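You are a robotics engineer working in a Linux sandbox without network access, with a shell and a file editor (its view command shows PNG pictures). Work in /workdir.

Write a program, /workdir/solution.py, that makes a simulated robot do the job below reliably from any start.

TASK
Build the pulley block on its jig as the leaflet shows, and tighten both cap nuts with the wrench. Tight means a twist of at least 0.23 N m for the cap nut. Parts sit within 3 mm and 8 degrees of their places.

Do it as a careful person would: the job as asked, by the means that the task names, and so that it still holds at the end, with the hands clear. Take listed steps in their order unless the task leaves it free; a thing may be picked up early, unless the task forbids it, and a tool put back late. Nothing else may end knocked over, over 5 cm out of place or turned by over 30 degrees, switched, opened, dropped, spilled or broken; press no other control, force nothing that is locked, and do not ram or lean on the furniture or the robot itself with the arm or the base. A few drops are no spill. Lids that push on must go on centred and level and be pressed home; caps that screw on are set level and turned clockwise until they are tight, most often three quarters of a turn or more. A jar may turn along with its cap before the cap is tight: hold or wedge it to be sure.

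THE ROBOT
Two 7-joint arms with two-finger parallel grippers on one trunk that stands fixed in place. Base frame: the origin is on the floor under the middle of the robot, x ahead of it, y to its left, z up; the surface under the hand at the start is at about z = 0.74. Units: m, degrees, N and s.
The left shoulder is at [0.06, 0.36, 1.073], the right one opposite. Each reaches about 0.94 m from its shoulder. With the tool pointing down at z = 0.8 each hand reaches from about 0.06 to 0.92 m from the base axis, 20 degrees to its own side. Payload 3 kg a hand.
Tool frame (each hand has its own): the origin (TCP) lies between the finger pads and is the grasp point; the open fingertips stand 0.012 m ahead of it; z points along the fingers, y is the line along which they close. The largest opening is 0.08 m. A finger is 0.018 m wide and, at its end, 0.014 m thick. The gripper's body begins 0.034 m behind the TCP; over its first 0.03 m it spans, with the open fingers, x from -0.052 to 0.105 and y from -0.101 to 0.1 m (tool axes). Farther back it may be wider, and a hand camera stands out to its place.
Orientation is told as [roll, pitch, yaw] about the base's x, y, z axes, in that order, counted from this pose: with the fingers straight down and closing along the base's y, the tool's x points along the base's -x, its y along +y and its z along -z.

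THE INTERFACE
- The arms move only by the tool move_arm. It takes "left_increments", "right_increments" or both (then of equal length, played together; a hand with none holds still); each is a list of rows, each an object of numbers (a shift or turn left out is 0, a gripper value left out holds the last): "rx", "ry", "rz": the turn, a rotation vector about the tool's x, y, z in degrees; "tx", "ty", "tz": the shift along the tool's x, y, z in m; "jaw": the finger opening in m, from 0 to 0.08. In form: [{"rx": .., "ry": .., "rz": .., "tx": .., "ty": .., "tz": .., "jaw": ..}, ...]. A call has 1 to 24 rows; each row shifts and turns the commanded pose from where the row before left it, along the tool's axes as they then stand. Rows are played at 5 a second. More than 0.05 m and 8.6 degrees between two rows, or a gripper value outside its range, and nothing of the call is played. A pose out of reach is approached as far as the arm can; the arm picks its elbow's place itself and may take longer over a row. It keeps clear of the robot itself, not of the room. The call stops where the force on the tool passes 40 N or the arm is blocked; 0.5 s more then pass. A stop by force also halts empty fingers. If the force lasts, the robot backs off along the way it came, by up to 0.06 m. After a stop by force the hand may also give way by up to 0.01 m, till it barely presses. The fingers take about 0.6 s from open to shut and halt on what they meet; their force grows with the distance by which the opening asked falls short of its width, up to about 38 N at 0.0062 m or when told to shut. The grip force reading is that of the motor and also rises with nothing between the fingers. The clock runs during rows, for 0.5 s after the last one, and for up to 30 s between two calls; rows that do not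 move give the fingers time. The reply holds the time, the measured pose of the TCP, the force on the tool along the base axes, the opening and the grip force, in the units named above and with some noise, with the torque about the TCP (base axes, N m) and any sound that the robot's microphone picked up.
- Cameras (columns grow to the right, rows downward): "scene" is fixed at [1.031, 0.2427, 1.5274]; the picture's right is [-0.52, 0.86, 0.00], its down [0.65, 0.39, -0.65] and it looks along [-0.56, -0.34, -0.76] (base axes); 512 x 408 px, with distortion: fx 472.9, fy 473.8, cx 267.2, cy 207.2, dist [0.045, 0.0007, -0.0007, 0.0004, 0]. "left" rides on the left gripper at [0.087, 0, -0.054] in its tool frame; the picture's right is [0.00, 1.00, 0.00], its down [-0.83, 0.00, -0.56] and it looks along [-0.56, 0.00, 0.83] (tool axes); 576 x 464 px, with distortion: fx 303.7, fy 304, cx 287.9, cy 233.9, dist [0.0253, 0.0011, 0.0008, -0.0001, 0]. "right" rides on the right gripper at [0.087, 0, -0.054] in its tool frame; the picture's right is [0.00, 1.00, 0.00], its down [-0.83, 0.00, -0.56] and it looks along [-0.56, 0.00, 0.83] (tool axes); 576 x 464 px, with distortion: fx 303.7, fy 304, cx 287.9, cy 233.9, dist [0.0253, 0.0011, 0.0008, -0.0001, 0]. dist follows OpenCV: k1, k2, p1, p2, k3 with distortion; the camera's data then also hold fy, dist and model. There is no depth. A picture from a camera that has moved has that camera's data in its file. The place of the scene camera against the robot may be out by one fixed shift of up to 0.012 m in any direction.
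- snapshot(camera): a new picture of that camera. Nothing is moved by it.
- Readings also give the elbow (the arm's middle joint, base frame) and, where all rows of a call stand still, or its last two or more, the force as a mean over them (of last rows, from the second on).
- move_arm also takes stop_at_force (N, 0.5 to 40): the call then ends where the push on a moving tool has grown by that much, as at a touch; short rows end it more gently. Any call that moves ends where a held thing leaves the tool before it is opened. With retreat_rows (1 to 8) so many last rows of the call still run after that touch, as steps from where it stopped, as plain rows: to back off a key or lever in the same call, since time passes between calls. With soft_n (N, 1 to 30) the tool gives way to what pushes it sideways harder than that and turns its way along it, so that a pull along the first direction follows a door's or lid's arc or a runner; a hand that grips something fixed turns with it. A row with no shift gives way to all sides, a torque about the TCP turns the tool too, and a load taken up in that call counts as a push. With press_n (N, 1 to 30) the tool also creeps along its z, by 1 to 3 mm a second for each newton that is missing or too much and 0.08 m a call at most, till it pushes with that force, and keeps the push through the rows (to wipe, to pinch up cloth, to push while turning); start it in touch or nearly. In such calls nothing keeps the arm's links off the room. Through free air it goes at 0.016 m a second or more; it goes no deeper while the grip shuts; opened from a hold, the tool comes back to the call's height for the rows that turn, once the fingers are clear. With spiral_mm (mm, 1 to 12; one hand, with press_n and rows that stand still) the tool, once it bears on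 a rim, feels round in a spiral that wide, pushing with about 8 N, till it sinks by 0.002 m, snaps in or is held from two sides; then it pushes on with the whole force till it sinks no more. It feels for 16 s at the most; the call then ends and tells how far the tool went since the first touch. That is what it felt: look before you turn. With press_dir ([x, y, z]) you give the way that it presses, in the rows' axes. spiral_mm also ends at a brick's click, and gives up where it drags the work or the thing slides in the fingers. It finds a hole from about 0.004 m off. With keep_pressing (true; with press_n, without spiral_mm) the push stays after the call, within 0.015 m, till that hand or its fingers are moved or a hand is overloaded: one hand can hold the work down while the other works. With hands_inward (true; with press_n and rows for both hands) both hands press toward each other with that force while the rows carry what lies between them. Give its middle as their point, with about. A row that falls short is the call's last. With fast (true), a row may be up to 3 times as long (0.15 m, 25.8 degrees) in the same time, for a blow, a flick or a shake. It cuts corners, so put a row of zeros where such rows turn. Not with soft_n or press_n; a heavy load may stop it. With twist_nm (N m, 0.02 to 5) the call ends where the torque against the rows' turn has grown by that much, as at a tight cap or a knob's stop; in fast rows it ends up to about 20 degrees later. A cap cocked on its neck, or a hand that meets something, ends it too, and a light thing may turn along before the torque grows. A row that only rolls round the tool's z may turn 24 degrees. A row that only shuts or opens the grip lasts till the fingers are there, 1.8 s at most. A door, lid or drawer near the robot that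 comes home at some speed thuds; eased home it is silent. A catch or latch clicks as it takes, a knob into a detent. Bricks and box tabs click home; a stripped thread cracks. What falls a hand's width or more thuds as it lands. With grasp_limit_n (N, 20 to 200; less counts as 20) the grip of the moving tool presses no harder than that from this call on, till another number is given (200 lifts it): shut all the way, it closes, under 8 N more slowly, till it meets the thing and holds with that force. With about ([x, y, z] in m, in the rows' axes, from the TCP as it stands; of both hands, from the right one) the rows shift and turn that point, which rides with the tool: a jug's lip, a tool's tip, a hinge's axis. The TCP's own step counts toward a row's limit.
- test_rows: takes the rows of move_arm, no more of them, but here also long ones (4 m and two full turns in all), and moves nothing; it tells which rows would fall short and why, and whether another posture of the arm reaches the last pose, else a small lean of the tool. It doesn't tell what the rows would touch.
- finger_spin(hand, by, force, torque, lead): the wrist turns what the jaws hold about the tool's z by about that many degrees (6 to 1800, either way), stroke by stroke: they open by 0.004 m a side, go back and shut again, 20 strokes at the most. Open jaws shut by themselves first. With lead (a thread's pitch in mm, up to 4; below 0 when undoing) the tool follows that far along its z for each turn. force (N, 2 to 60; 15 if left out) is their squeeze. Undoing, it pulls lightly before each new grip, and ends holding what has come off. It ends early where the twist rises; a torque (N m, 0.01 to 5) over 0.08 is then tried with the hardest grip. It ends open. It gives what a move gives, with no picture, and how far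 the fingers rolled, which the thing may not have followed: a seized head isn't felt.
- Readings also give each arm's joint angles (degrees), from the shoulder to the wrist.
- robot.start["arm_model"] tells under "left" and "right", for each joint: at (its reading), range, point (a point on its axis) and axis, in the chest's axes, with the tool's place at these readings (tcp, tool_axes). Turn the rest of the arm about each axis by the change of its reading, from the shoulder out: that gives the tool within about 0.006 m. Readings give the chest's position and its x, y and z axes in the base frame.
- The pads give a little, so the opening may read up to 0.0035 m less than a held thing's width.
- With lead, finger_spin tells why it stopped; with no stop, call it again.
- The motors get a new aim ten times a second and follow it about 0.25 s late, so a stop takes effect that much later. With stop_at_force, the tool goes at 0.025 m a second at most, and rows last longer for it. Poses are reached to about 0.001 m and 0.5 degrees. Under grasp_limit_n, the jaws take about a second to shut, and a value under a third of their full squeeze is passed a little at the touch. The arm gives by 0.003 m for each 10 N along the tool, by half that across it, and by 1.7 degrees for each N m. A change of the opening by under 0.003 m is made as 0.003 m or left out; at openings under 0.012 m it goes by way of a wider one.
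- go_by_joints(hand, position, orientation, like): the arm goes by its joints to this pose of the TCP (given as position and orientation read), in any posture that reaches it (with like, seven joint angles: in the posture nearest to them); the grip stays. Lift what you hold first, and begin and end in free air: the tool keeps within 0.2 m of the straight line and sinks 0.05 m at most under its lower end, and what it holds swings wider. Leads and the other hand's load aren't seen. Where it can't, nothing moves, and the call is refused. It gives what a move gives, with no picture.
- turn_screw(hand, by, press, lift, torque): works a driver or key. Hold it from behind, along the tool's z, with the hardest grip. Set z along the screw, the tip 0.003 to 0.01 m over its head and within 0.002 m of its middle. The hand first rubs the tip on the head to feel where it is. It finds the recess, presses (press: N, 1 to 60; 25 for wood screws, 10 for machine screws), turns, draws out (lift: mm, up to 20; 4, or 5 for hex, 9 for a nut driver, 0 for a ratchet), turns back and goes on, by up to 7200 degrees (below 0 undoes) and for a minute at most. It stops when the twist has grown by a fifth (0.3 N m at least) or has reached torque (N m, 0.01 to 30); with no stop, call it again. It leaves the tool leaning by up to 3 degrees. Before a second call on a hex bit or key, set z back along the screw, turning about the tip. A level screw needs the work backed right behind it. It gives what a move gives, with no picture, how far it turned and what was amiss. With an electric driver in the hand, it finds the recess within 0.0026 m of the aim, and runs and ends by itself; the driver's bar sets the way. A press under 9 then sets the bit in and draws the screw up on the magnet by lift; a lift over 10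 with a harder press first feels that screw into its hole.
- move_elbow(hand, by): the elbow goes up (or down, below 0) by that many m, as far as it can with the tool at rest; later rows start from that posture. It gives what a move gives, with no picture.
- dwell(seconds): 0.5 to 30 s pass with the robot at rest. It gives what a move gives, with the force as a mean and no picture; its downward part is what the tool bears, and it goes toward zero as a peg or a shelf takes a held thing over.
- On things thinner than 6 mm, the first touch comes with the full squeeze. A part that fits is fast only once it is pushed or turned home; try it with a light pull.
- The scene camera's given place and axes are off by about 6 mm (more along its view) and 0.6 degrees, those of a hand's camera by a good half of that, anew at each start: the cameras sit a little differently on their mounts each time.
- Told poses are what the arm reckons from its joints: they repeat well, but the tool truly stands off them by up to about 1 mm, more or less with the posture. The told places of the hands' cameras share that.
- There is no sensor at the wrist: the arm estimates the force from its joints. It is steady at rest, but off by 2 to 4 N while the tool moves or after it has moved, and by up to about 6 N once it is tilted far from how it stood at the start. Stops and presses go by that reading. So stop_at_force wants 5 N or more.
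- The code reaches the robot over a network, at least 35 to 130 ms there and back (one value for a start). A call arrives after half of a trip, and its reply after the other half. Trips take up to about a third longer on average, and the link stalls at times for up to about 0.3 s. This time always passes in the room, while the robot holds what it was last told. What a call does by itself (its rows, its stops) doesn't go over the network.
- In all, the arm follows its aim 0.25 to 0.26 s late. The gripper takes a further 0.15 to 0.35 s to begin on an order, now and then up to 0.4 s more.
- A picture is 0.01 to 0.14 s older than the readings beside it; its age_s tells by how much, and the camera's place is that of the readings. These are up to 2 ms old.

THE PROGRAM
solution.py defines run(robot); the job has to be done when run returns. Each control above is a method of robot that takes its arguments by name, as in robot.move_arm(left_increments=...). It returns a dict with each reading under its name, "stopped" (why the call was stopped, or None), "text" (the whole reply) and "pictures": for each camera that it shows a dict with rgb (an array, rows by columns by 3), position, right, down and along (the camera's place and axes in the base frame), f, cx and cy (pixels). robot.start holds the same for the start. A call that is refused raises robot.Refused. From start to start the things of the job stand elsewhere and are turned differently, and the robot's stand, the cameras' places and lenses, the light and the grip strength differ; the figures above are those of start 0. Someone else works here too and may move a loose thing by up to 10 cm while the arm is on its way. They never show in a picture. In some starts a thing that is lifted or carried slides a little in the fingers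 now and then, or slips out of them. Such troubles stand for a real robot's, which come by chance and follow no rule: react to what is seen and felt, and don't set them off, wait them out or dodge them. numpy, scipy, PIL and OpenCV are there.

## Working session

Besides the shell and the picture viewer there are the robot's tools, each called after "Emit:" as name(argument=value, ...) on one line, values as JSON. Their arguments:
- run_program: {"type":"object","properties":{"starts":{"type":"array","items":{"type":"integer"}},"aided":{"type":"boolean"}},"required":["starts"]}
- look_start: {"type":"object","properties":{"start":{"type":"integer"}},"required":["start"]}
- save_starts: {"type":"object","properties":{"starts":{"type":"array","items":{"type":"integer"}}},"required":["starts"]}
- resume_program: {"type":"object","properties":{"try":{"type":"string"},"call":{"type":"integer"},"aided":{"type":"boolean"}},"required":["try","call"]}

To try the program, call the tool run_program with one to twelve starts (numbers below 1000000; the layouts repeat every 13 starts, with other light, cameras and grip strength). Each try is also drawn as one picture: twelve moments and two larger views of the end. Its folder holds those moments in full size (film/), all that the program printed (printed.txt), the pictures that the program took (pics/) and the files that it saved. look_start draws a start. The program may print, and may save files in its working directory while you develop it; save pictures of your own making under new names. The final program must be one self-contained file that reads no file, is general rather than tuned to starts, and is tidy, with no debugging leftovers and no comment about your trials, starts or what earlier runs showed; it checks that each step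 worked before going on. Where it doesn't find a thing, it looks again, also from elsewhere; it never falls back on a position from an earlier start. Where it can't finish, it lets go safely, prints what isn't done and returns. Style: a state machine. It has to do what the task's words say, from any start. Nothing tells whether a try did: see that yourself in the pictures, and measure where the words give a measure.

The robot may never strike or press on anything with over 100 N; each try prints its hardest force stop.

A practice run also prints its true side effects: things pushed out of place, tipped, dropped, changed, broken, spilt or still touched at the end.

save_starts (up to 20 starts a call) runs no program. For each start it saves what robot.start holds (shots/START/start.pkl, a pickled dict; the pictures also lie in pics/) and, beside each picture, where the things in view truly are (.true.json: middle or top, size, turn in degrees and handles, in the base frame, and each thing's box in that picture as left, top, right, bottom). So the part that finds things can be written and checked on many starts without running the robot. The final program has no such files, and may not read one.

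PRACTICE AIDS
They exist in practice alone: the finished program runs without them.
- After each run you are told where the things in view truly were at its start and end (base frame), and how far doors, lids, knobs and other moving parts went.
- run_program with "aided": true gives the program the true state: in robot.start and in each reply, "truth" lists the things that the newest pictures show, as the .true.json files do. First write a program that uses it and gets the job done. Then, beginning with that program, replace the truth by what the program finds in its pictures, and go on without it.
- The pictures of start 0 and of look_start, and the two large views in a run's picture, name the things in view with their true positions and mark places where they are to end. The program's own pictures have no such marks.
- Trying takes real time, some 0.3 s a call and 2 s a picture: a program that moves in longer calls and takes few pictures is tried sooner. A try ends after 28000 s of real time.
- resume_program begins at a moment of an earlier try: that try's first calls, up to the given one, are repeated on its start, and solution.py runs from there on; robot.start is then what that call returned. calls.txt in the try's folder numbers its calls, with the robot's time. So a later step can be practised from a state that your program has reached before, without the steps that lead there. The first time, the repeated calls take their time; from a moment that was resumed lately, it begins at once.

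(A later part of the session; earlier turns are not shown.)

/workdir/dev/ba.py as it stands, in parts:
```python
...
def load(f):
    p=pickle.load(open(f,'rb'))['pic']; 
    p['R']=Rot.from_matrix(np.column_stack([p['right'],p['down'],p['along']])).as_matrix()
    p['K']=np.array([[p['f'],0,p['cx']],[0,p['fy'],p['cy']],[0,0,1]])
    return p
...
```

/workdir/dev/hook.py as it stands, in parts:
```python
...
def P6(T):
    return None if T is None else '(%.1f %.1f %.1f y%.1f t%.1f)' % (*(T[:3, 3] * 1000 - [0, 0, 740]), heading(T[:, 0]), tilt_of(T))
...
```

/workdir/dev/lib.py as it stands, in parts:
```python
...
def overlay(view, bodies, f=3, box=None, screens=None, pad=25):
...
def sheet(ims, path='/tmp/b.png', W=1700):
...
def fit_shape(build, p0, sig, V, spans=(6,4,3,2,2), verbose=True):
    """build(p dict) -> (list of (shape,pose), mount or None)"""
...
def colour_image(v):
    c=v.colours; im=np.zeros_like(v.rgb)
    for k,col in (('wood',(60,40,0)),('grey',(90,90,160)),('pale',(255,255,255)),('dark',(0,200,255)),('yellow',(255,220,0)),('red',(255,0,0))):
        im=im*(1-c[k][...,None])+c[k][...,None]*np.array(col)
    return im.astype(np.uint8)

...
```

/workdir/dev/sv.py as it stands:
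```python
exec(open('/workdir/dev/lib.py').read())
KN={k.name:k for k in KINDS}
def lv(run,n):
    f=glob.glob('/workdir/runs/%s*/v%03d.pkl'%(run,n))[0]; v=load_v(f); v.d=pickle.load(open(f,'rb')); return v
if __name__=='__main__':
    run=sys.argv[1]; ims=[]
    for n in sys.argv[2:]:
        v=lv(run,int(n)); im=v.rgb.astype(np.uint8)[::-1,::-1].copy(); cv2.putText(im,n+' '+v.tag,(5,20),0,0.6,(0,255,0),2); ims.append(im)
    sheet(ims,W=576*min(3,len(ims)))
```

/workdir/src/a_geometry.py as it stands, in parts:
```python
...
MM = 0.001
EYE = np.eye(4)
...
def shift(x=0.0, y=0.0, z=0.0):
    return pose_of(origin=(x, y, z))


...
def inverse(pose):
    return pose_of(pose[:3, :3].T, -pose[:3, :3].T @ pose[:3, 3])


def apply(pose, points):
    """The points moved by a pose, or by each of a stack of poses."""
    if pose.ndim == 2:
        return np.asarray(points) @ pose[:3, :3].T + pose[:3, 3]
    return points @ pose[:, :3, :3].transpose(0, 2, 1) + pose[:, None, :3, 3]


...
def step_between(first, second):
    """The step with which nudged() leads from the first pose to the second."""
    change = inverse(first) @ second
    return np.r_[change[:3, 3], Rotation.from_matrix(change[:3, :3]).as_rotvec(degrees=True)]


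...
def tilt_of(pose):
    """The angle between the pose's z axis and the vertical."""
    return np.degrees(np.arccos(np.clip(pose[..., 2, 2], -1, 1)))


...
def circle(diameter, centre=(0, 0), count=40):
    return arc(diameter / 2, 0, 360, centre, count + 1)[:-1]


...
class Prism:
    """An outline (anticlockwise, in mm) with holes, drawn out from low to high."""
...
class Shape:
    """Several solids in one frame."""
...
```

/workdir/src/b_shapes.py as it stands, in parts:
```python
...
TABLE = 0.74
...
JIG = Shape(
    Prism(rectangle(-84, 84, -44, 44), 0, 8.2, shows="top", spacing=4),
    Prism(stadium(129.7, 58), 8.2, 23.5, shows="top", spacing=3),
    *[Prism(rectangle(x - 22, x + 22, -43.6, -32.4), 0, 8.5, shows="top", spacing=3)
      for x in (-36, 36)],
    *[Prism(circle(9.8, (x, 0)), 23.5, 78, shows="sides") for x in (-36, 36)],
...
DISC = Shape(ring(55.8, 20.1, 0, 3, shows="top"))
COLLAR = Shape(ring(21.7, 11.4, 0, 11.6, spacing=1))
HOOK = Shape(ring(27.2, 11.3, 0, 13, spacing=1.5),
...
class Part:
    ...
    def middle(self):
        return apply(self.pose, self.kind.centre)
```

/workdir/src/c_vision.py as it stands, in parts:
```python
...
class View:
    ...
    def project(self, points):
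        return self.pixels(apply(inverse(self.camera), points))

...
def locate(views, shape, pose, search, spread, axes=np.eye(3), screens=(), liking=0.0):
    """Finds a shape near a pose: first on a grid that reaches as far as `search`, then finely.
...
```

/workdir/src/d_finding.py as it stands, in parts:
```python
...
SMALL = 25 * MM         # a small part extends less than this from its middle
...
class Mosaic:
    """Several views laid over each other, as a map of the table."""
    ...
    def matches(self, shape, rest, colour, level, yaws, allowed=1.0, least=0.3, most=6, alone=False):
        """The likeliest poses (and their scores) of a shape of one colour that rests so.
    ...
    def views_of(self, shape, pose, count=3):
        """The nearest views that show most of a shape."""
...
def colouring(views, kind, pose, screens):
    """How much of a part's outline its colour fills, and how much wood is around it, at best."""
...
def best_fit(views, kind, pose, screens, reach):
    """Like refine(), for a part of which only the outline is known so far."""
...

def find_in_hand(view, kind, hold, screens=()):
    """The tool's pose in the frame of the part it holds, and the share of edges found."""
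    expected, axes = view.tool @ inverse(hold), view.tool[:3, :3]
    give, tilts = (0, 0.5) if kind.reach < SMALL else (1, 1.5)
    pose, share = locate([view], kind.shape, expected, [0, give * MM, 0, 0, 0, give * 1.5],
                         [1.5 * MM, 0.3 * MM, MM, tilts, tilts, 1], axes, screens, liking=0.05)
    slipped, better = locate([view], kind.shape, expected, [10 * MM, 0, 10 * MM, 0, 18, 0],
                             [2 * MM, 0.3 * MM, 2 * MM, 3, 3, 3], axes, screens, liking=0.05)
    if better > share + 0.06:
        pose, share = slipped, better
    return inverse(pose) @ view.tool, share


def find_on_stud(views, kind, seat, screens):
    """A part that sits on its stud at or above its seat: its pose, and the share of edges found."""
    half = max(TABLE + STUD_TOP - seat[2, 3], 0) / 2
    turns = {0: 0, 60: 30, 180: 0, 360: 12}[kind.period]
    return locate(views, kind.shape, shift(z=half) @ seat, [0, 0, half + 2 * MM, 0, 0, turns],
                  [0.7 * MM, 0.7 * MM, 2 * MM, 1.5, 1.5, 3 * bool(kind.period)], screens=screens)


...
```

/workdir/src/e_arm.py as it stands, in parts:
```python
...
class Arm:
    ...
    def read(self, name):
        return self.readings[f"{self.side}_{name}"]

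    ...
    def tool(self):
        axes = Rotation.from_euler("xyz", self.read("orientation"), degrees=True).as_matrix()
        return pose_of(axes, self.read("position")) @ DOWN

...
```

```bash
cd /workdir; grep -v "hardest press of base, trunk or arm so far: [0-9]* N$" runs/021_start7/log.txt | cut -c1-230 | sed -n '1,130p'
```

```text
PREPARE  call 0 t0 v0
   cal [-1.59 -0.09  1.88 -0.24  0.15 -0.13] (639.1 -79.7 0.0 y179.9 t0.0) 0.77
   cal [ 1.72 -2.23 -5.89 -0.16  0.45  0.07] (639.9 -79.8 0.0 y179.9 t0.0) 0.79
SURVEY  call 25 t57 v9
   loose [('late', 340, 85), ('ench', 384, -139), ('hook', 451, -5), ('eave', 605, 116), ('eave', 807, 107), ('disc', 519, 121), ('eeve', 865, -34), ('llar', 620, 52), ('llar', 685, -136), (' nut', 546, -27), (' nut', 265, 145)]
   cpu 43.83
INSPECT sleeve call 41 t86 v17
   seen v19 [('(864.5 -34.6 0.5 y-0.0 t0.1)', 'true[0, 0, -1] y-52.0 t0')]
   plan ('right', '(862.1 -35.2 29.8 y15.0 t150.0)', np.float64(1.9), np.True_) 
PICK sleeve call 47 t103 v20
      ! 48 move_arm {} the right forearm leant on something, up to 11 N
   refine v20 [ 0.02  0.16 -0.01] [0.   0.13 0.  ] sh 0.47 true[0, -1, -1] y-52.0 t0
      ! 54 move_arm {'stop_at_force': 6.5} the right forearm leant on something, up to 5 N
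   feel short 0.4 (862.2 -35.0 29.7 y15.2 t150.1) [-0.4 -0.3 -0.9]
   hand v21 [-0.07 -0.45 -0.14] mid [ 0.7  -0.11 -0.1 ] sh 0.55 w 17.1 true[-1, 0, -1] y-53.0 t0
MOUNT sleeve call 57 t127 v22
   hand v22 [-0.1  -0.08 -0.28] mid [-0.82  0.06  0.65] sh 0.67 w 17.1 true[0, 0, 1] y172.0 t1
   feel short 0.26 (676.9 -77.8 53.7 y-120.5 t149.4) [ 1.4  1.2 -0.3]
   hand v23 [ 0.03 -0.13  0.11] mid [ 1.2   0.02 -0.98] sh 0.6 w 17.1 true[1, 0, 0] y171.0 t1
CHECK sleeve call 69 t154 v24
   stud v25 [ 0.4  -0.17  0.76 -0.29 -0.01 -0.  ] sh 0.68 true[0, 0, 0] y171.0 t0
INSPECT sheave call 74 t166 v26
   seen v28 [('(605.1 115.9 0.0 y-0.0 t0.1)', 'true[0, 0, 0] y10.0 t0')]
   plan ('right', '(605.1 115.9 16.0 y15.0 t180.0)', np.float64(0.1), np.True_) 
PICK sheave call 81 t186 v29
   refine v29 [-0.24 -0.01 -0.02] [ 0.03 -0.01  0.  ] sh 0.9 true[0, 0, 0] y10.0 t0
   feel short -0.65 (605.2 114.9 14.9 y14.8 t179.9) [-1.1  0.1 -0.1]
   hand v30 [-0.29  0.02  0.07] mid [-0.53 -0.04  0.21] sh 0.73 w 54.6 true[0, 0, 1] y10.0 t0
MOUNT sheave call 91 t209 v31
   hand v31 [0.05 0.03 0.01] mid [ 0.05  0.03 -0.06] sh 0.62 w 54.6 true[-1, -1, 0] y-171.0 t0
   feel short -0.14 (675.5 -79.8 45.9 y-165.5 t179.6) [-1.   0.6  0.3]
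   hand v32 [-0.07 -2.39  0.09] mid [ 1.76  0.02 -0.03] sh 0.59 w 54.6 true[2, 0, 0] y-171.0 t0
CHECK sheave call 102 t236 v33
   stud v34 [-0.18  0.07  0.36 -0.03  0.08  0.  ] sh 0.69 true[0, 0, 0] y-170.0 t0
INSPECT disc call 106 t245 v35
   seen v37 [('(518.9 120.9 5.0 y-0.5 t10.2)', 'true[1, 0, 1] y175.0 t12')]
   plan ('right', '(519.5 121.6 14.6 y-134.9 t172.5)', np.float64(0.9), np.True_) 
PICK disc call 113 t265 v38
   refine v38 [ 0.09 -0.67  0.46] [1.22 2.12 0.43] sh 0.63 true[1, 1, 0] y175.0 t12
   feel short 0.13 (519.5 121.6 14.2 y-135.3 t172.4) [ 0.5 -1.2 -0.8]
   hand v39 [-1.62  1.99 -0.9 ] mid [-0.63 -0.12 -0.01] sh 0.75 w 54.9 true[0, 0, 0] y175.0 t12
MOUNT disc call 120 t282 v40
   hand v40 [ 0.03 -0.06 -0.09] mid [ 0.05 -0.   -0.04] sh 0.63 w 54.9 true[-1, 0, 0] y160.0 t0
   feel short 0.48 (674.1 -80.9 54.5 y-151.1 t175.6) [-0.6 -0.2 -1. ]
   hand v41 [-0.4  -2.01  0.01] mid [-0.66  0.03 -0.01] sh 0.68 w 54.6 true[0, -1, 0] y162.0 t2
CHECK disc call 130 t303 v42
   stud v43 [-0.26 -0.53 -0.4   0.37  0.3  -0.  ] sh 0.69 true[1, -1, 0] y162.0 t0
INSPECT sheave call 134 t312 v44
   seen v46 [('(805.4 106.2 0.0 y0.0 t0.1)', 'true[1, 0, 0] y-110.0 t0')]
   plan ('left', '(805.4 106.2 16.0 y-150.0 t180.0)', np.float64(0.2), np.True_) 
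PICK sheave call 144 t342 v47
   refine v47 [-0.3   0.04 -0.02] [ 0.09  0.03 -0.  ] sh 0.77 true[1, 0, 0] y-110.0 t0
   feel short -0.23 (805.1 105.5 15.3 y-150.1 t179.9) [ 1.9 -1.5 -0.5]
   hand v48 [-0.22 -0.19 -0.06] mid [-0.5   0.2   0.37] sh 0.69 w 53.9 true[1, 0, 0] y-110.0 t0
MOUNT sheave call 155 t366 v49
   hand v49 [ 0.01  0.08 -0.03] mid [ 0.04 -0.07  0.01] sh 0.64 w 53.9 true[1, 0, 1] y70.0 t1
   feel short -0.06 (675.6 -78.7 59.3 y29.8 t179.6) [-1.5 -0.9  0. ]
   hand v50 [-0.08 -0.34 -0.04] mid [ 0.01  0.01 -0.03] sh 0.61 w 53.9 true[1, 0, 0] y70.0 t0
CHECK sheave call 166 t392 v51
   stud v52 [ 0.56 -0.52 -0.3   0.36  0.37  0.  ] sh 0.73 true[0, 0, 1] y70.0 t0
INSPECT collar call 170 t403 v53
   seen v55 []
SURVEY collar call 180 t431 v56
   loose [('late', 340, 86), ('hook', 451, -4), ('llar', 620, 52), (' nut', 263, 146), (' nut', 546, -27)]
   cpu 31.59
INSPECT collar call 196 t470 v64
   seen v66 [('(619.6 51.8 0.0 y0.0 t0.1)', 'true[0, 0, 0] y162.0 t0')]
   plan ('right', '(619.6 51.8 13.5 y-120.0 t180.0)', np.float64(0.5), np.True_) 
PICK collar call 203 t518 v67
   refine v67 [ 0.03 -0.34 -0.  ] [-0.05  0.04 -0.  ] sh 0.6 true[0, 1, 0] y162.0 t0
   feel short -0.4 (619.3 51.2 12.6 y-120.0 t179.9) [-0.1 -2.3  0.3]
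   hand v68 [-0.05  0.42  0.01] mid [-2.77 -0.08  1.57] sh 0.61 w 20.6 true[-1, -2, 2] y163.0 t0
MOUNT collar call 213 t544 v69
   hand v69 [-0.07  0.08  0.03] mid [-0.49 -0.07  0.37] sh 0.54 w 20.6 true[-2, 1, 2] y72.0 t1
      ! 220 move_arm {'stop_at_force': 6.5} stopped in row 5 (right hand): the force on the tool changed by as much as was asked; the commanded pose now lies on the row's line, as far along as the tool got
   feel short 45.23 (600.0 -77.7 91.7 y150.1 t179.3) [-0.9 -1.7 -0.7]
      ! 221 move_arm {'press_n': 8, 'spiral_mm': 3, 'press_dir': [np.float64(0.010471784116245794), np.float64(-0.00698087751102989), np.float64(0.9999208014070907)]} the right tool went since the first touch: [0.0026, -0.0019, -0
   feel short 0.03 (603.0 -79.2 46.5 y150.0 t179.6) [ 0.   0.4 -0.6]
   hand v70 [-0.14 -0.24  0.  ] mid [ 0.54  0.04 -0.52] sh 0.52 w 20.3 true[-2, 1, 2] y76.0 t4
CHECK collar call 225 t571 v71
   stud v72 [ 0.18 -0.2   0.75 -0.8   0.84  0.  ] sh 0.71 true[0, 0, 0] y75.0 t0
INSPECT hook call 229 t581 v73
   seen v75 [('(487.8 -6.7 0.0 y179.7 t0.2)', 'true[-2, 0, 0] y-179.0 t0'), ('(487.8 -6.7 13.1 y175.7 t179.8)', 'true[-2, 2, 0] y-179.0 t0')]
   plan ('right', '(487.8 -6.8 13.5 y179.7 t180.0)', np.float64(0.2), np.True_) 
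PICK hook call 236 t600 v76
   refine v76 [0.08 0.06 0.02] [ 0.01 -0.07 -0.23] sh 0.58 true[-2, 0, 0] y-179.0 t0
   feel short -0.3 (487.7 -6.9 12.7 y179.9 t179.9) [-1.5 -0.2 -0.2]
   hand v77 [-0.62 -0.18  0.31] mid [ 0.13 -0.03  0.1 ] sh 0.52 w 26.6 true[-2, 0, 0] y-180.0 t1
   cpu 38.52
MOUNT hook call 247 t661 v78
   hand v78 [-0.16 -0.4   0.01] mid [-0.11  0.04  0.4 ] sh 0.54 w 26.6 true[-1, 0, 0] y-179.0 t1
      ! 254 move_arm {'stop_at_force': 6.5} stopped in row 17 (right hand): the force on the tool changed by as much as was asked; the commanded pose now lies on the row's line, as far along as the tool got
   feel short 13.0 (604.0 -79.7 61.3 y-179.4 t179.1) [-0.5 -0.9 -3. ]
      ! 255 move_arm {'press_n': 8, 'spiral_mm': 3, 'press_dir': [np.float64(-0.006981260297961552), np.float64(0.013961840090659256), np.float64(0.9998781570901201)]} the right tool went since the first touch: [0.0006, 0.0006, 0.
   feel short -0.0 (604.6 -79.6 48.3 y-179.4 t179.2) [-1.4  0.  -1.3]
   hand v79 [-0.68 -0.23  0.05] mid [-0.01  0.02  0.03] sh 0.44 w 26.6 true[-2, 0, 0] y-179.0 t1
CHECK hook call 259 t691 v80
   stud v81 [-0.66  0.13  0.61 -0.27  3.43 -0.57] sh 0.67 true[-2, 0, 1] y-180.0 t4
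SURVEY hook call 263 t699 v82
   loose [('late', 340, 85), ('ench', 384, -138), (' nut', 546, -27), (' nut', 263, 146)]
SURVEY hook call 280 t733 v90
   loose [('late', 340, 85), ('ench', 383, -139), (' nut', 546, -27), (' nut', 265, 145)]
SURVEY hook call 296 t791 v98
   loose [('late', 340, 85), (' nut', 263, 145), (' nut', 545, -27)]
SURVEY hook call 312 t845 v106
   loose [('late', 340, 85), ('ench', 384, -138), (' nut', 546, -27), (' nut', 263, 147)]
SURVEY hook call 329 t903 v114
   loose [('late', 340, 85), ('ench', 384, -139), (' nut', 546, -27), (' nut', 265, 145)]
SURVEY hook call 345 t959 v122
   loose [('late', 340, 85), (' nut', 545, -27), (' nut', 263, 147)]
SURVEY hook call 361 t1012 v130
   loose [('late', 340, 85), ('ench', 384, -138), (' nut', 546, -27), (' nut', 263, 146)]
SURVEY hook call 378 t1070 v138
   loose [('late', 340, 85), ('ench', 384, -139), (' nut', 546, -27), (' nut', 265, 144)]
FINISH hook call 394 t1124 v146
```

```bash
cd /workdir; python dev/sv.py 021_start7 53 54 55 68 69 70
```

```text
(no output)
```

View /tmp/b.png

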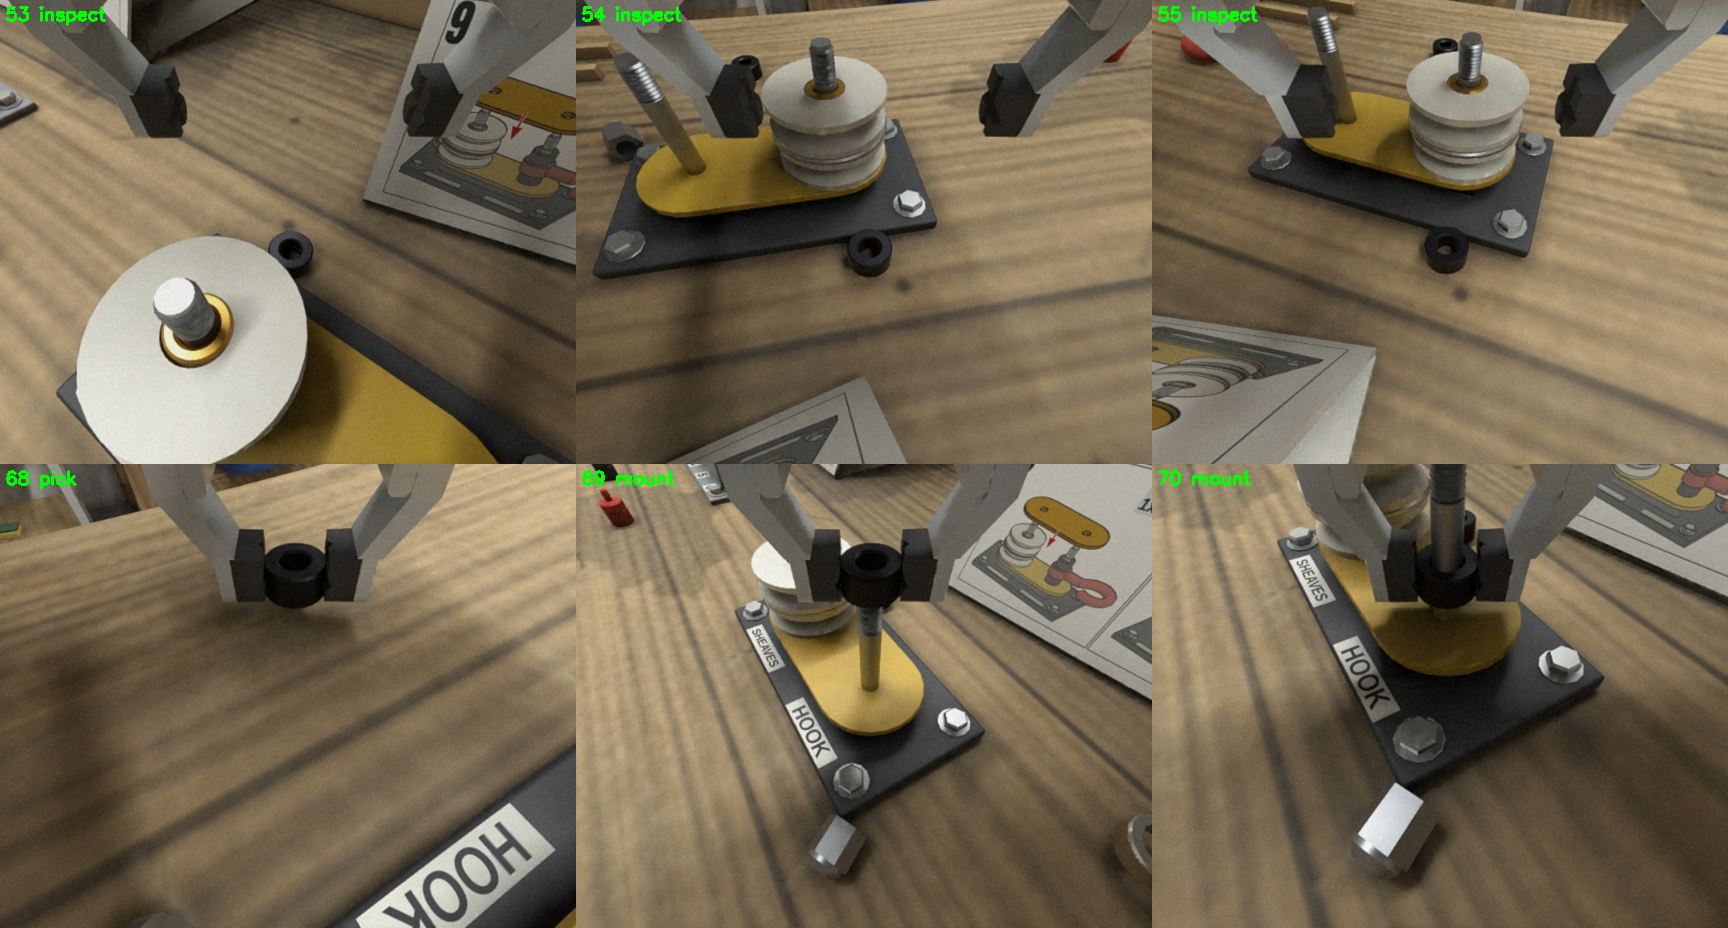

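```bash
cd /workdir; cat > /tmp/a.py <<'E'
exec(open('/workdir/dev/sv.py').read().split("if __name__")[0])
V=[lv('021_start7',n) for n in (53,54,55)]; d=V[0].d
bodies=[(JIG,d['jig'])]+[(KN[n].shape,p) for n,p in d['mounted']+d['loose'] if not np.allclose(p,d['part'][1])]
m=Mosaic(V,bodies); kind=collar; part=Part(kind,d['part'][1]); near=np.linalg.norm(Mosaic.GRID-part.middle[:2],axis=-1)<.045
print(P6(part.pose))
for seed,score in m.matches(kind.shape,EYE,kind.colour,kind.level,[0],near,least=0.05,alone=True):
    views=m.views_of(kind.shape,seed); pose,share=best_fit(views,kind,seed,m.screens,9*MM); print(P6(seed),score,len(views),P6(pose),share,colouring(views,kind,pose,m.screens))
ims=[colour_image(v)[::-1,::-1] for v in V]
for run,ns in (('021_start7',(68,69)),('021_start3',(57,58)),('021_start12',(75,76))):
  for n in ns:
    v=lv(run,n)
    if v.d['hold'] is None: continue
    k=KN[v.d['part'][0]]; e=v.tool@inverse(v.d['hold']); h,sh=find_in_hand(v,k,v.d['hold'])
    if n==ns[0]: ims.append(overlay(v,[(k.shape,e),(k.shape,v.tool@inverse(h))],f=5,pad=15))
sheet(ims,W=1730)
E
python /tmp/a.py
```

```text
(685.3 -136.1 0.1 y0.0 t0.2)
(686.0 -136.0 0.0 y0.0 t0.0) 0.5497580170631409 3 (685.5 -135.8 0.1 y0.0 t0.1) 0.5373535216724785 [0.6514 1.    ]
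```

View /tmp/b.png

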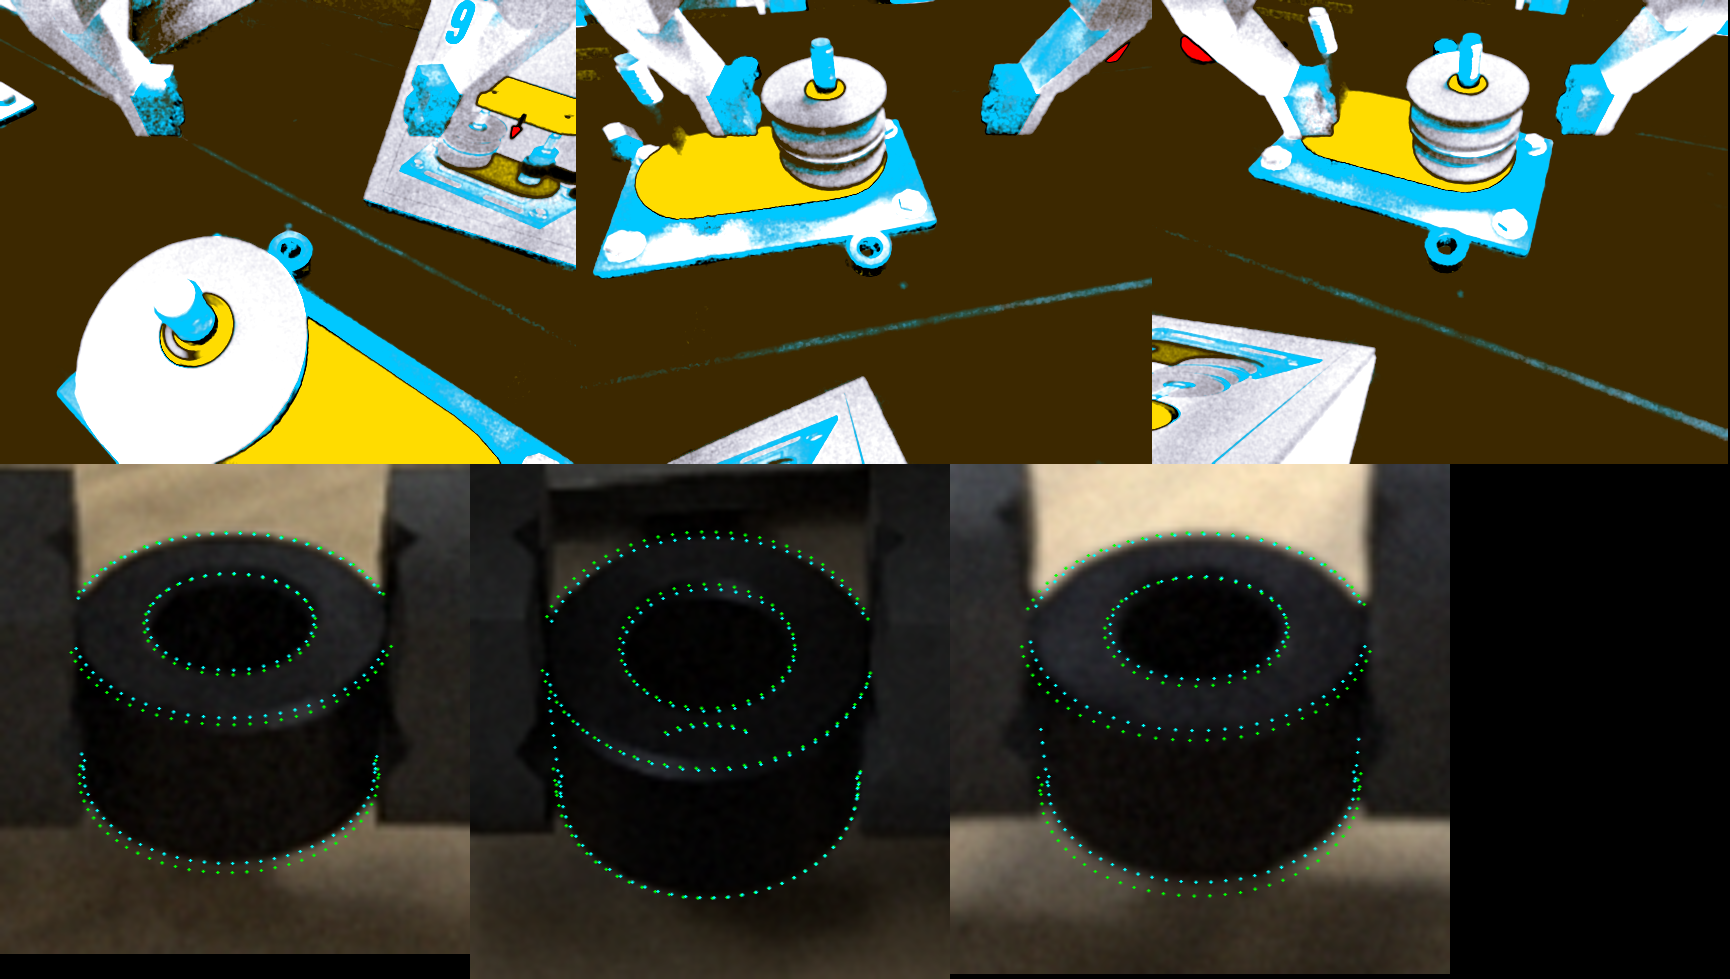

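```bash
cd /workdir; cat > /tmp/a.py <<'E'
exec(open('/workdir/dev/sv.py').read().split("if __name__")[0])
import os,re
def runs_views(run):
    d=glob.glob('/workdir/runs/%s'%run)[0]; out=[]
    for f in sorted(glob.glob(d+'/v*.pkl')):
        try: w=pickle.load(open(f,'rb'))
        except Exception: continue
        out.append((int(f[-7:-4]),w['tag'],w['part'] and w['part'][0],w['hold'] is not None))
    return out
def build(p):
    s=Shape(Prism(circle(p['dt']),5,p['zt'],[circle(p['h'])],shows='top',spacing=1),Prism(circle(p['db']),p['zb'],5,[circle(11)],shows='bottom',spacing=1),Prism(circle(p['ds']),1.5,10.5,[circle(11)],shows='sides',spacing=1))
    return s
for run in ('021_start2','021_start3','021_start7','021_start12'):
    L=runs_views(run)
    for i,(n,tag,k,held) in enumerate(L):
        if tag=='pick' and k=='collar' and held:
            V=[lv(run,m) for m in (n-4,n-3,n-2,n-1)]; H=lv(run,n); pose=V[-1].d['part'][1]
            if tilt_of(pose)>20: continue
            pose=shift(pose[0,3],pose[1,3],TABLE)
            for name,W,P in (('table',V,pose),):
                r=fit_shape(lambda p:([(build(p),shift(p['x']*MM,p['y']*MM,0)@P)],None),dict(dt=21.7,zt=11.6,h=11.4,db=21.7,zb=0,ds=21.7,x=0,y=0),{'*':1},W,spans=(3,2,2),verbose=False)
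                print(run,n,name,{k:round(float(x),2) for k,x in r.items()})
E
python /tmp/a.py
```

```text
021_start2 65 table {'dt': 21.94, 'zt': 11.0, 'h': 11.88, 'db': 21.81, 'zb': 0.42, 'ds': 21.75, 'x': -0.0, 'y': -0.01}
021_start2 83 table {'dt': 22.15, 'zt': 10.3, 'h': 11.98, 'db': 21.94, 'zb': -0.02, 'ds': 21.99, 'x': -0.1, 'y': -0.06}
021_start3 57 table {'dt': 22.06, 'zt': 11.12, 'h': 12.09, 'db': 21.74, 'zb': 0.75, 'ds': 21.76, 'x': 0.02, 'y': 0.06}
021_start3 77 table {'dt': 22.04, 'zt': 11.45, 'h': 10.72, 'db': 21.5, 'zb': 0.96, 'ds': 21.59, 'x': -0.03, 'y': 0.03}
021_start7 68 table {'dt': 22.02, 'zt': 10.83, 'h': 11.74, 'db': 21.66, 'zb': 0.44, 'ds': 21.81, 'x': 0.05, 'y': -0.04}
021_start12 75 table {'dt': 21.97, 'zt': 10.6, 'h': 11.4, 'db': 21.34, 'zb': 0.28, 'ds': 21.77, 'x': 0.1, 'y': -0.06}
021_start12 93 table {'dt': 21.6, 'zt': 11.47, 'h': 10.2, 'db': 21.29, 'zb': 0.56, 'ds': 21.32, 'x': -0.08, 'y': -0.08}
```

```bash
cd /workdir; sed -i 's/COLLAR = Shape(ring(21.7, 11.4, 0, 11.6, spacing=1))/COLLAR = Shape(ring(21.9, 11.6, 0.5, 11.1, spacing=1))/' src/b_shapes.py; cat >> dev/sv.py <<'E'
E
python - <<'E'
s=open('/workdir/dev/sv.py').read()
s=s.replace("if __name__","""def runs_views(run):
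    d=glob.glob('/workdir/runs/%s'%run)[0]; out=[]
    for f in sorted(glob.glob(d+'/v*.pkl')):
        try: w=pickle.load(open(f,'rb'))
        except Exception: continue
        out.append((int(f[-7:-4]),w['tag'],w['part'] and w['part'][0],w['hold'] is not None))
    return out
if __name__""")
open('/workdir/dev/sv.py','w').write(s)
E
cat > /tmp/a.py <<'E'
exec(open('/workdir/dev/sv.py').read().split("if __name__")[0])
np.set_printoptions(precision=1)
for run in ('021_start2','021_start3','021_start7','021_start12'):
    L=runs_views(run)
    for n,tag,k,held in L:
        if not held or KN[k].reach>SMALL: continue
        v=lv(run,n); kind=KN[k]
        if tag=='pick': hold=v.d['hold']
        e,axes=v.tool@inverse(hold),v.tool[:3,:3]
        a,sa=locate([v],kind.shape,e,[0]*6,[.1*MM,.3*MM,.3*MM,.5,.5,1],axes)
        b,sb=locate([v],kind.shape,e,[10*MM,0,10*MM,0,18,0],[2*MM,.3*MM,2*MM,3,3,3],axes,liking=.05)
        c=lambda p:(apply(inverse(v.tool)@p,kind.centre)-apply(inverse(v.tool)@e,kind.centre))*1e3
        px=np.linalg.norm(v.project(apply(a,kind.shape.hull))-v.project(apply(b,kind.shape.hull)),axis=1)
        print(run[4:],n,tag,k,c(a),'%.2f'%sa,'|',c(b),step_between(e,b)[3:],'%.2f'%sb,'px %.1f %.1f'%(px.mean(),px.max()))
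E
python /tmp/a.py
```

```text
start2 21 pick sleeve [ 0.  -0.1  0.2] 0.59 | [ 0.6 -0.1 -0.2] [0.  0.7 0.2] 0.60 px 0.3 0.8
start2 22 mount sleeve [ 0.  -0.   0.3] 0.65 | [ 0.1 -0.   0.3] [-0.3  0.6 -0.1] 0.65 px 0.2 0.4
start2 23 mount sleeve [ 0.  -0.1  0.3] 0.53 | [ 0.9 -0.1 -0.5] [-0.1  1.1 -0.5] 0.54 px 0.6 1.2
start2 65 pick collar [-0.  -0.  -0.1] 0.50 | [-1.1 -0.1  0.7] [-0.4  1.6  0.1] 0.55 px 0.7 1.5
start2 66 mount collar [-0.  -0.1 -0.1] 0.51 | [-0.1 -0.  -0. ] [ 0.  -1.   0.1] 0.52 px 0.3 0.6
start2 67 mount collar [-0.  -0.  -0.1] 0.45 | [-0.8 -0.1  0.5] [0.4 0.4 0.1] 0.45 px 0.4 0.9
start2 83 pick collar [-0.   0.1 -0.2] 0.59 | [-1.2  0.   0.6] [-1.   1.1  0. ] 0.63 px 0.5 0.9
start2 84 mount collar [-0.  -0.1 -0.2] 0.50 | [-1.3 -0.   0.7] [-0.9  0.9  0.1] 0.51 px 0.6 1.2
start2 85 mount collar [-0.   0.  -0.2] 0.34 | [ 1.   0.1 -0.9] [ 3.5 -1.4  0. ] 0.37 px 1.4 2.8
start2 101 pick cap nut [ 0.  -0.1  0.4] 0.70 | [-0.6 -0.2  0.7] [ 1.3 -1.2  0.3] 0.74 px 0.6 1.4
start2 102 mount cap nut [ 0.  -0.1  0.3] 0.76 | [-0.7  0.   0.8] [ 1.5  0.6 -0. ] 0.81 px 0.5 1.1
start2 103 mount cap nut [ 0.  -0.1  0.5] 0.76 | [-0.9  0.1  1.1] [1.7 0.8 1.1] 0.82 px 0.8 1.6
start2 112 pick cap nut [ 0.1 -0.1  0.8] 0.42 | [-0.4 -0.1  1.3] [0.3 0.  0.1] 0.44 px 0.6 0.9
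start2 113 mount cap nut [ 0.  -0.1  0.8] 0.55 | [-0.4 -0.   1.2] [-0.2 -0.8  0.9] 0.57 px 0.4 0.8
start2 114 mount cap nut [0.  0.3 0.1] 0.36 | [-1.2 -0.   2.4] [ 0.8 -0.5 -2.3] 0.54 px 4.5 5.9
start3 21 pick sleeve [ 0.  -0.   0.1] 0.63 | [ 0.6  0.  -0.1] [-1.6 -1.2 -0. ] 0.66 px 0.8 2.6
start3 22 mount sleeve [0.  0.1 0.1] 0.43 | [ 1.8 -0.   0.1] [0.9 0.3 0.1] 0.48 px 3.3 3.8
start3 23 mount sleeve [ 0.  -0.1  0.2] 0.48 | [ 2.  -0.  -1.2] [-2.2 -1.5 -0.1] 0.59 px 1.1 2.4
start3 57 pick collar [-0.  -0.   0.1] 0.53 | [-0.6 -0.1  0.5] [-1.2  0.4  0. ] 0.54 px 0.3 0.6
start3 58 mount collar [ 0.  -0.   0.1] 0.44 | [-0.4 -0.   0.4] [-1.2  0.2  0.2] 0.44 px 0.3 0.5
start3 59 mount collar [ 0.  -0.   0.1] 0.40 | [ 0. -0. -0.] [-1.7  0.4  0.1] 0.41 px 0.6 1.2
start3 60 mount collar [ 0.  -0.1  0.2] 0.45 | [-0.5 -0.   0.5] [-1.3  0.4  0.3] 0.45 px 0.3 0.7
start3 61 mount collar [-0.  -0.1 -0.3] 0.33 | [-0.6 -0.1  0.4] [ 1.5 -0.3  0. ] 0.37 px 0.7 1.3
start3 77 pick collar [-0.  -0.1 -0.1] 0.59 | [-1.5 -0.   1. ] [ 1.6 -0.8  0.1] 0.63 px 0.7 1.5
start3 78 mount collar [-0.   0.  -0.2] 0.57 | [ 0.5  0.  -0.5] [-0.8  0.9 -0.2] 0.56 px 0.4 0.9
start3 79 mount collar [-0.  0.  0.] 0.31 | [ 2.3 -0.  -2.5] [ 3.8 -2.2  0.1] 0.36 px 2.7 5.2
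start3 95 pick cap nut [-0.   0.1 -0.2] 0.18 | [ -0.6  -0.3 -11.3] [-1.8 -0.9  1.8] 0.53 px 26.8 31.7
start3 96 stage cap nut [-0.   0.2 -0.2] 0.21 | [  0.9  -0.2 -12.9] [ 0.9 -0.1  0.3] 0.63 px 27.9 32.7
start3 101 pick cap nut [ 0.  -0.1 -0.2] 0.61 | [ 0.4 -0.1 -0.5] [0.4 0.1 0. ] 0.61 px 0.1 0.3
start3 102 mount cap nut [ 0.  -0.1 -0.1] 0.68 | [ 0.2 -0.2 -0.3] [ 0.9  0.1 -0.3] 0.68 px 0.2 0.4
start3 103 mount cap nut [0.  0.1 0.3] 0.53 | [-0.3 -0.1  0.6] [ 0.7  0.1 -4.1] 0.60 px 1.2 2.2
start7 21 pick sleeve [ 0.  -0.1  0.3] 0.52 | [ 0.7 -0.1 -0.1] [-0.4  0.5 -0.1] 0.53 px 0.2 0.6
start7 22 mount sleeve [ 0.  -0.   0.4] 0.64 | [-0.4 -0.1  0.7] [-0.5  0.3  0.2] 0.67 px 0.2 0.4
start7 23 mount sleeve [ 0.  -0.   0.3] 0.50 | [ 1.3 -0.  -0.6] [-0.5  0.7 -0.2] 0.55 px 0.4 1.0
start7 68 pick collar [-0.  -0.2 -0.3] 0.54 | [-0.8 -0.1  0.1] [-0.4  0.7 -0.1] 0.56 px 0.6 0.9
start7 69 mount collar [-0.  -0.2 -0.3] 0.47 | [-2.5  0.   1.3] [ 0.2 -2.2 -0. ] 0.48 px 1.3 2.3
start7 70 mount collar [-0.   0.1 -0.4] 0.40 | [-0.4 -0.  -0.4] [ 0.1 -2.6 -0.2] 0.43 px 1.0 2.1
start12 21 pick sleeve [-0.  -0.1  0.1] 0.67 | [ 0.3 -0.   0. ] [ 1.1 -2.   0.1] 0.71 px 0.9 3.2
start12 22 mount sleeve [-0.  -0.   0.1] 0.63 | [ 0.4 -0.  -0. ] [ 1.1 -2.   0.2] 0.66 px 0.9 3.1
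start12 23 mount sleeve [ 0.  -0.   0.3] 0.62 | [ 0.2 -0.   0.1] [ 1.1 -1.8  0.1] 0.65 px 0.5 1.1
start12 75 pick collar [-0.   0.3 -0.4] 0.40 | [-1.5 -0.1  0.4] [-0.9  1.6 -0.1] 0.50 px 1.6 2.5
start12 76 mount collar [-0.   0.2 -0.2] 0.39 | [-2.6 -0.1  1.4] [ 0.7 -1.5 -0. ] 0.45 px 1.3 2.2
start12 77 mount collar [-0.   0.  -0.4] 0.30 | [ 0.4  0.1 -0.8] [-1.6  2.9 -0.2] 0.34 px 1.1 2.7
start12 93 pick collar [-0.  -0.1 -0.5] 0.54 | [-2.8 -0.1  1.4] [-0.2 -0.4 -0.1] 0.56 px 1.0 1.6
start12 94 mount collar [-0.  -0.1 -0.3] 0.57 | [ 0.7 -0.1 -0.8] [-0.2  0.9 -0.1] 0.58 px 0.3 0.6
start12 95 mount collar [-0.1  0.2 -0.7] 0.46 | [ 0.8  0.2 -1.3] [0.4 0.3 0.1] 0.47 px 0.4 0.7
start12 111 pick cap nut [-0.  -0.3 -0.4] 0.51 | [-1.9 -0.1 -0.1] [-6.1  0.5  1.7] 0.57 px 2.9 5.6
start12 112 mount cap nut [-0.  -0.2 -0.3] 0.60 | [-1.7 -0.1  0.8] [0.6 0.3 0.2] 0.66 px 0.6 1.1
start12 113 mount cap nut [ 0.  -0.5  0.4] 0.47 | [-4.  -0.2  2.5] [-4.3  0.8  1.6] 0.54 px 2.2 4.5
start12 122 pick cap nut [ 0.  -0.2  0.3] 0.57 | [-0.2 -0.2  0.5] [-0.3  0.1  0.5] 0.59 px 0.2 0.4
start12 123 mount cap nut [ 0.  -0.2  0.4] 0.62 | [-1.2 -0.1  1.3] [ 0.4 -0.1 -0. ] 0.64 px 0.5 0.9
start12 124 mount cap nut [ 0.  -0.5  0.7] 0.52 | [-1.8 -0.1  1.6] [-4.   1.   2.4] 0.59 px 1.9 3.7
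```

```bash
cd /workdir; python - <<'E'
import re
s=open('/workdir/src/d_finding.py').read()
old=s[s.index('def find_in_hand'):s.index('def find_on_stud')]
new='''def find_in_hand(view, kind, hold, screens=()):
    """The tool's pose in the frame of the part it holds, and the share of edges found.

    One picture hardly tells how far off a small part is, so it counts as unmoved unless it shows
    in another place.
    """
    shape, expected, axes = kind.shape, view.tool @ inverse(hold), view.tool[:3, :3]
    search, spread = (([0] * 6, [0.1 * MM, 0.3 * MM, 0.3 * MM, 0.5, 0.5, 1]) if kind.reach < SMALL
                      else ([0, MM, 0, 0, 0, 1.5], [1.5 * MM, 0.3 * MM, MM, 1.5, 1.5, 1]))
    pose, share = locate([view], shape, expected, search, spread, axes, screens, liking=0.05)
    slipped, better = locate([view], shape, expected, [12 * MM, 0, 12 * MM, 0, 18, 0],
                             [2 * MM, 0.3 * MM, 2 * MM, 3, 3, 3], axes, screens, liking=0.05)
    moved = view.project(apply(slipped, shape.hull)) - view.project(apply(pose, shape.hull))
    if better > share + 0.06 and np.linalg.norm(moved, axis=1).mean() > 2.5:
        pose, share = slipped, better
    return inverse(pose) @ view.tool, share


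'''
open('/workdir/src/d_finding.py','w').write(s.replace(old,new))
E
grep -v "hardest press of base, trunk or arm so far: [0-9]* N$" runs/021_start3/log.txt | cut -c1-200 | grep -A48 "INSPECT cap nut" | head -75; python dev/sv.py 021_start3 91 92 93 94 95 96
```

```text
INSPECT cap nut call 337 t847 v91
   seen v93 [('(742.5 23.6 8.5 y102.6 t90.1)', 'true[0, 1, -1] y13.0 t90'), ('(752.0 23.5 0.1 y151.8 t0.0)', 'true[1, 4, -3] y13.0 t90')]
   plan ('right', '(752.3 25.7 13.5 y12.6 t180.0)', np.float64(2.0), np.True_) 
PICK cap nut call 344 t866 v94
   refine v94 [0.16 0.41 0.01] [ 0.04 -0.13 -0.01] sh 0.6 true[0, 1, -1] y13.0 t90
      ! 351 move_arm {'stop_at_force': 6.5} the right forearm leant on something, up to 21 N
   feel short 2.89 (753.1 25.1 15.9 y12.6 t179.8) [ 2.2  0.  -0.3]
      ! 352 move_arm {} the right forearm leant on something, up to 21 N | stopped in row 1 (right hand): the arm was blocked (forearm on something outside); the commanded pose is now the measured one
   hand v95 [1.75 1.85 0.86] mid [ -0.63  -0.3  -11.29] sh 0.53 w 18.4 true[2, 1, 2] y42.0 t90
STAGE cap nut call 354 t889 v96
   hand v96 [-0.94 -2.66 -0.69] mid [ 1.71  0.09 -1.72] sh 0.63 w 18.4 true[0, 0, 0] y166.0 t92
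   feel short 1.71 (600.3 120.6 15.3 y120.0 t178.7) [-1.2 -1.1  3.6]
INSPECT cap nut call 363 t912 v97
   seen v99 [('(605.5 111.1 8.5 y-149.9 t90.0)', 'true[0, 2, 0] y120.0 t90'), ('(599.0 116.8 0.0 y147.4 t0.1)', 'true[1, 5, -2] y120.0 t90')]
   plan ('right', '(598.9 122.4 16.5 y-59.9 t142.5)', np.float64(3.0), np.True_) 
PICK cap nut call 369 t926 v100
   refine v100 [0.31 0.24 0.  ] [-0.03 -0.44  0.  ] sh 0.54 true[0, 1, 0] y120.0 t90
   feel short 1.2 (598.7 123.0 17.2 y-59.5 t142.1) [ 1.1 -0.2  0.6]
   hand v101 [ 0.02  0.14 -0.05] mid [ 0.34 -0.14 -0.45] sh 0.6 w 18.4 true[0, 1, 0] y131.0 t90
MOUNT cap nut call 379 t949 v102
   hand v102 [0.11 0.22 0.08] mid [-0.06 -0.    0.08] sh 0.68 w 18.4 true[0, 0, 0] y-45.0 t1
      ! 386 move_arm {'stop_at_force': 6.5} stopped in row 6 (right hand): the force on the tool changed by as much as was asked; the commanded pose now lies on the row's line, as far along as the too
   feel short 0.6 (632.6 12.8 87.7 y-44.7 t127.3) [-1.2 -0.3  0.2]
   hand v103 [3.2  0.53 2.53] mid [-0.37  0.03  0.88] sh 0.64 w 18.4 true[0, 1, -1] y-49.0 t0
CHECK cap nut call 389 t968 v104
   stud v105 [-0.5  -0.4   0.31  0.03  0.22 -3.62] sh 0.66 true[0, 1, -1] y-49.0 t0
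SPIN cap nut call 393 t979 v106
   feel short -0.51 (626.0 18.4 87.8 y-105.3 t179.9) [ 1.  -0.9  0.5]
      ! 400 finger_spin {'hand': 'right', 'by': 1200, 'force': 15, 'torque': 0.07, 'lead': 1.5} fingers rolled: 890.0 | strokes: 6
      ! 401 finger_spin {'hand': 'right', 'by': 1200, 'force': 15, 'torque': 0.07, 'lead': 1.5} fingers rolled: 890.0 | strokes: 6
      ! 402 finger_spin {'hand': 'right', 'by': 1200, 'force': 15, 'torque': 0.07, 'lead': 1.5} fingers rolled: 346.0 | strokes: 6 | stopped: the twist at the wrist rose to the torque asked for
      ! 403 finger_spin {'hand': 'right', 'by': 1200, 'force': 15, 'torque': 0.07, 'lead': 1.5} fingers rolled: 0.0 | strokes: 2 | stopped: the twist at the wrist rose to the torque asked for
      ! 404 finger_spin {'hand': 'right', 'by': 1200, 'force': 15, 'torque': 0.07, 'lead': 1.5} fingers rolled: 0.0 | strokes: 2 | stopped: the twist at the wrist rose to the torque asked for
   stud v107 [ -0.1   -0.35   0.22  -0.05   0.23 -17.04] sh 0.63 true[0, 1, 0] y-49.0 t0
INSPECT cap nut call 409 t1207 v108
      ! 415 move_arm {} the right forearm leant on something, up to 42 N | hardest press of base, trunk or arm so far: 41 N | stopped in row 20 (right hand): the arm was blocked (forearm on something 
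   EXC Hindered('stopped in row 20 (right hand): the arm was blocked (forearm on something outside); the commanded pose is now the measured one') 
RECOVER cap nut call 415 t1226 v110
SURVEY cap nut call 417 t1230 v110
   EXC Hindered('the hand fell short of its goal') 
RECOVER cap nut call 439 t1285 v117
SURVEY cap nut call 441 t1289 v117
   loose [('ench', 334, -40), (' nut', 863, -22)]
INSPECT cap nut call 458 t1322 v125
      ! 463 move_arm {} the right forearm leant on something, up to 46 N | hardest press of base, trunk or arm so far: 45 N | stopped in row 21 (right hand): the arm was blocked (forearm on something 
   EXC Hindered('stopped in row 21 (right hand): the arm was blocked (forearm on something outside); the commanded pose is now the measured one') 
RECOVER cap nut call 463 t1362 v127
SURVEY cap nut call 465 t1366 v127
   loose [('ench', 334, -41), (' nut', 867, 17)]
INSPECT cap nut call 481 t1399 v135
      ! 484 move_arm {} the right forearm leant on something, up to 21 N | hardest press of base, trunk or arm so far: 45 N | stopped in row 14 (right hand): the arm was blocked; the commanded pose is
   EXC Hindered('stopped in row 14 (right hand): the arm was blocked; the commanded pose is now the measured one') 
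RECOVER cap nut call 484 t1426 v136
      ! 486 move_arm {} the right forearm leant on something, up to 25 N | hardest press of base, trunk or arm so far: 45 N | stopped in row 2 (right hand): the arm was blocked; the commanded pose is 
SURVEY cap nut call 486 t1429 v136
   EXC Hindered('the hand fell short of its goal') 
RECOVER cap nut call 507 t1482 v143
SURVEY cap nut call 509 t1486 v143
   loose [('ench', 334, -40), (' nut', 864, -22)]
INSPECT cap nut call 526 t1519 v151
      ! 531 move_arm {} the right forearm leant on something, up to 51 N | hardest press of base, trunk or arm so far: 51 N | stopped in row 22 (right hand): the arm was blocked (forearm on something 
   EXC Hindered('stopped in row 22 (right hand): the arm was blocked (forearm on something outside); the commanded pose is now the measured one') 
RECOVER cap nut call 531 t1558 v153
SURVEY cap nut call 533 t1562 v153
   loose [('ench', 334, -41)]
SURVEY cap nut call 549 t1594 v161
   EXC Hindered('the hand fell short of its goal') 
RECOVER cap nut call 569 t1663 v168
SURVEY cap nut call 571 t1667 v168
   loose [('ench', 334, -40), (' nut', 863, -22)]
INSPECT cap nut call 588 t1700 v176
      ! 593 move_arm {} the right forearm leant on something, up to 38 N | hardest press of base, trunk or arm so far: 51 N | stopped in row 22 (right hand): the arm was blocked (forearm on something 
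   EXC Hindered('stopped in row 22 (right hand): the arm was blocked (forearm on something outside); the commanded pose is now the measured one') 
RECOVER cap nut call 593 t1739 v178
FINISH cap nut call 595 t1743 v178
```

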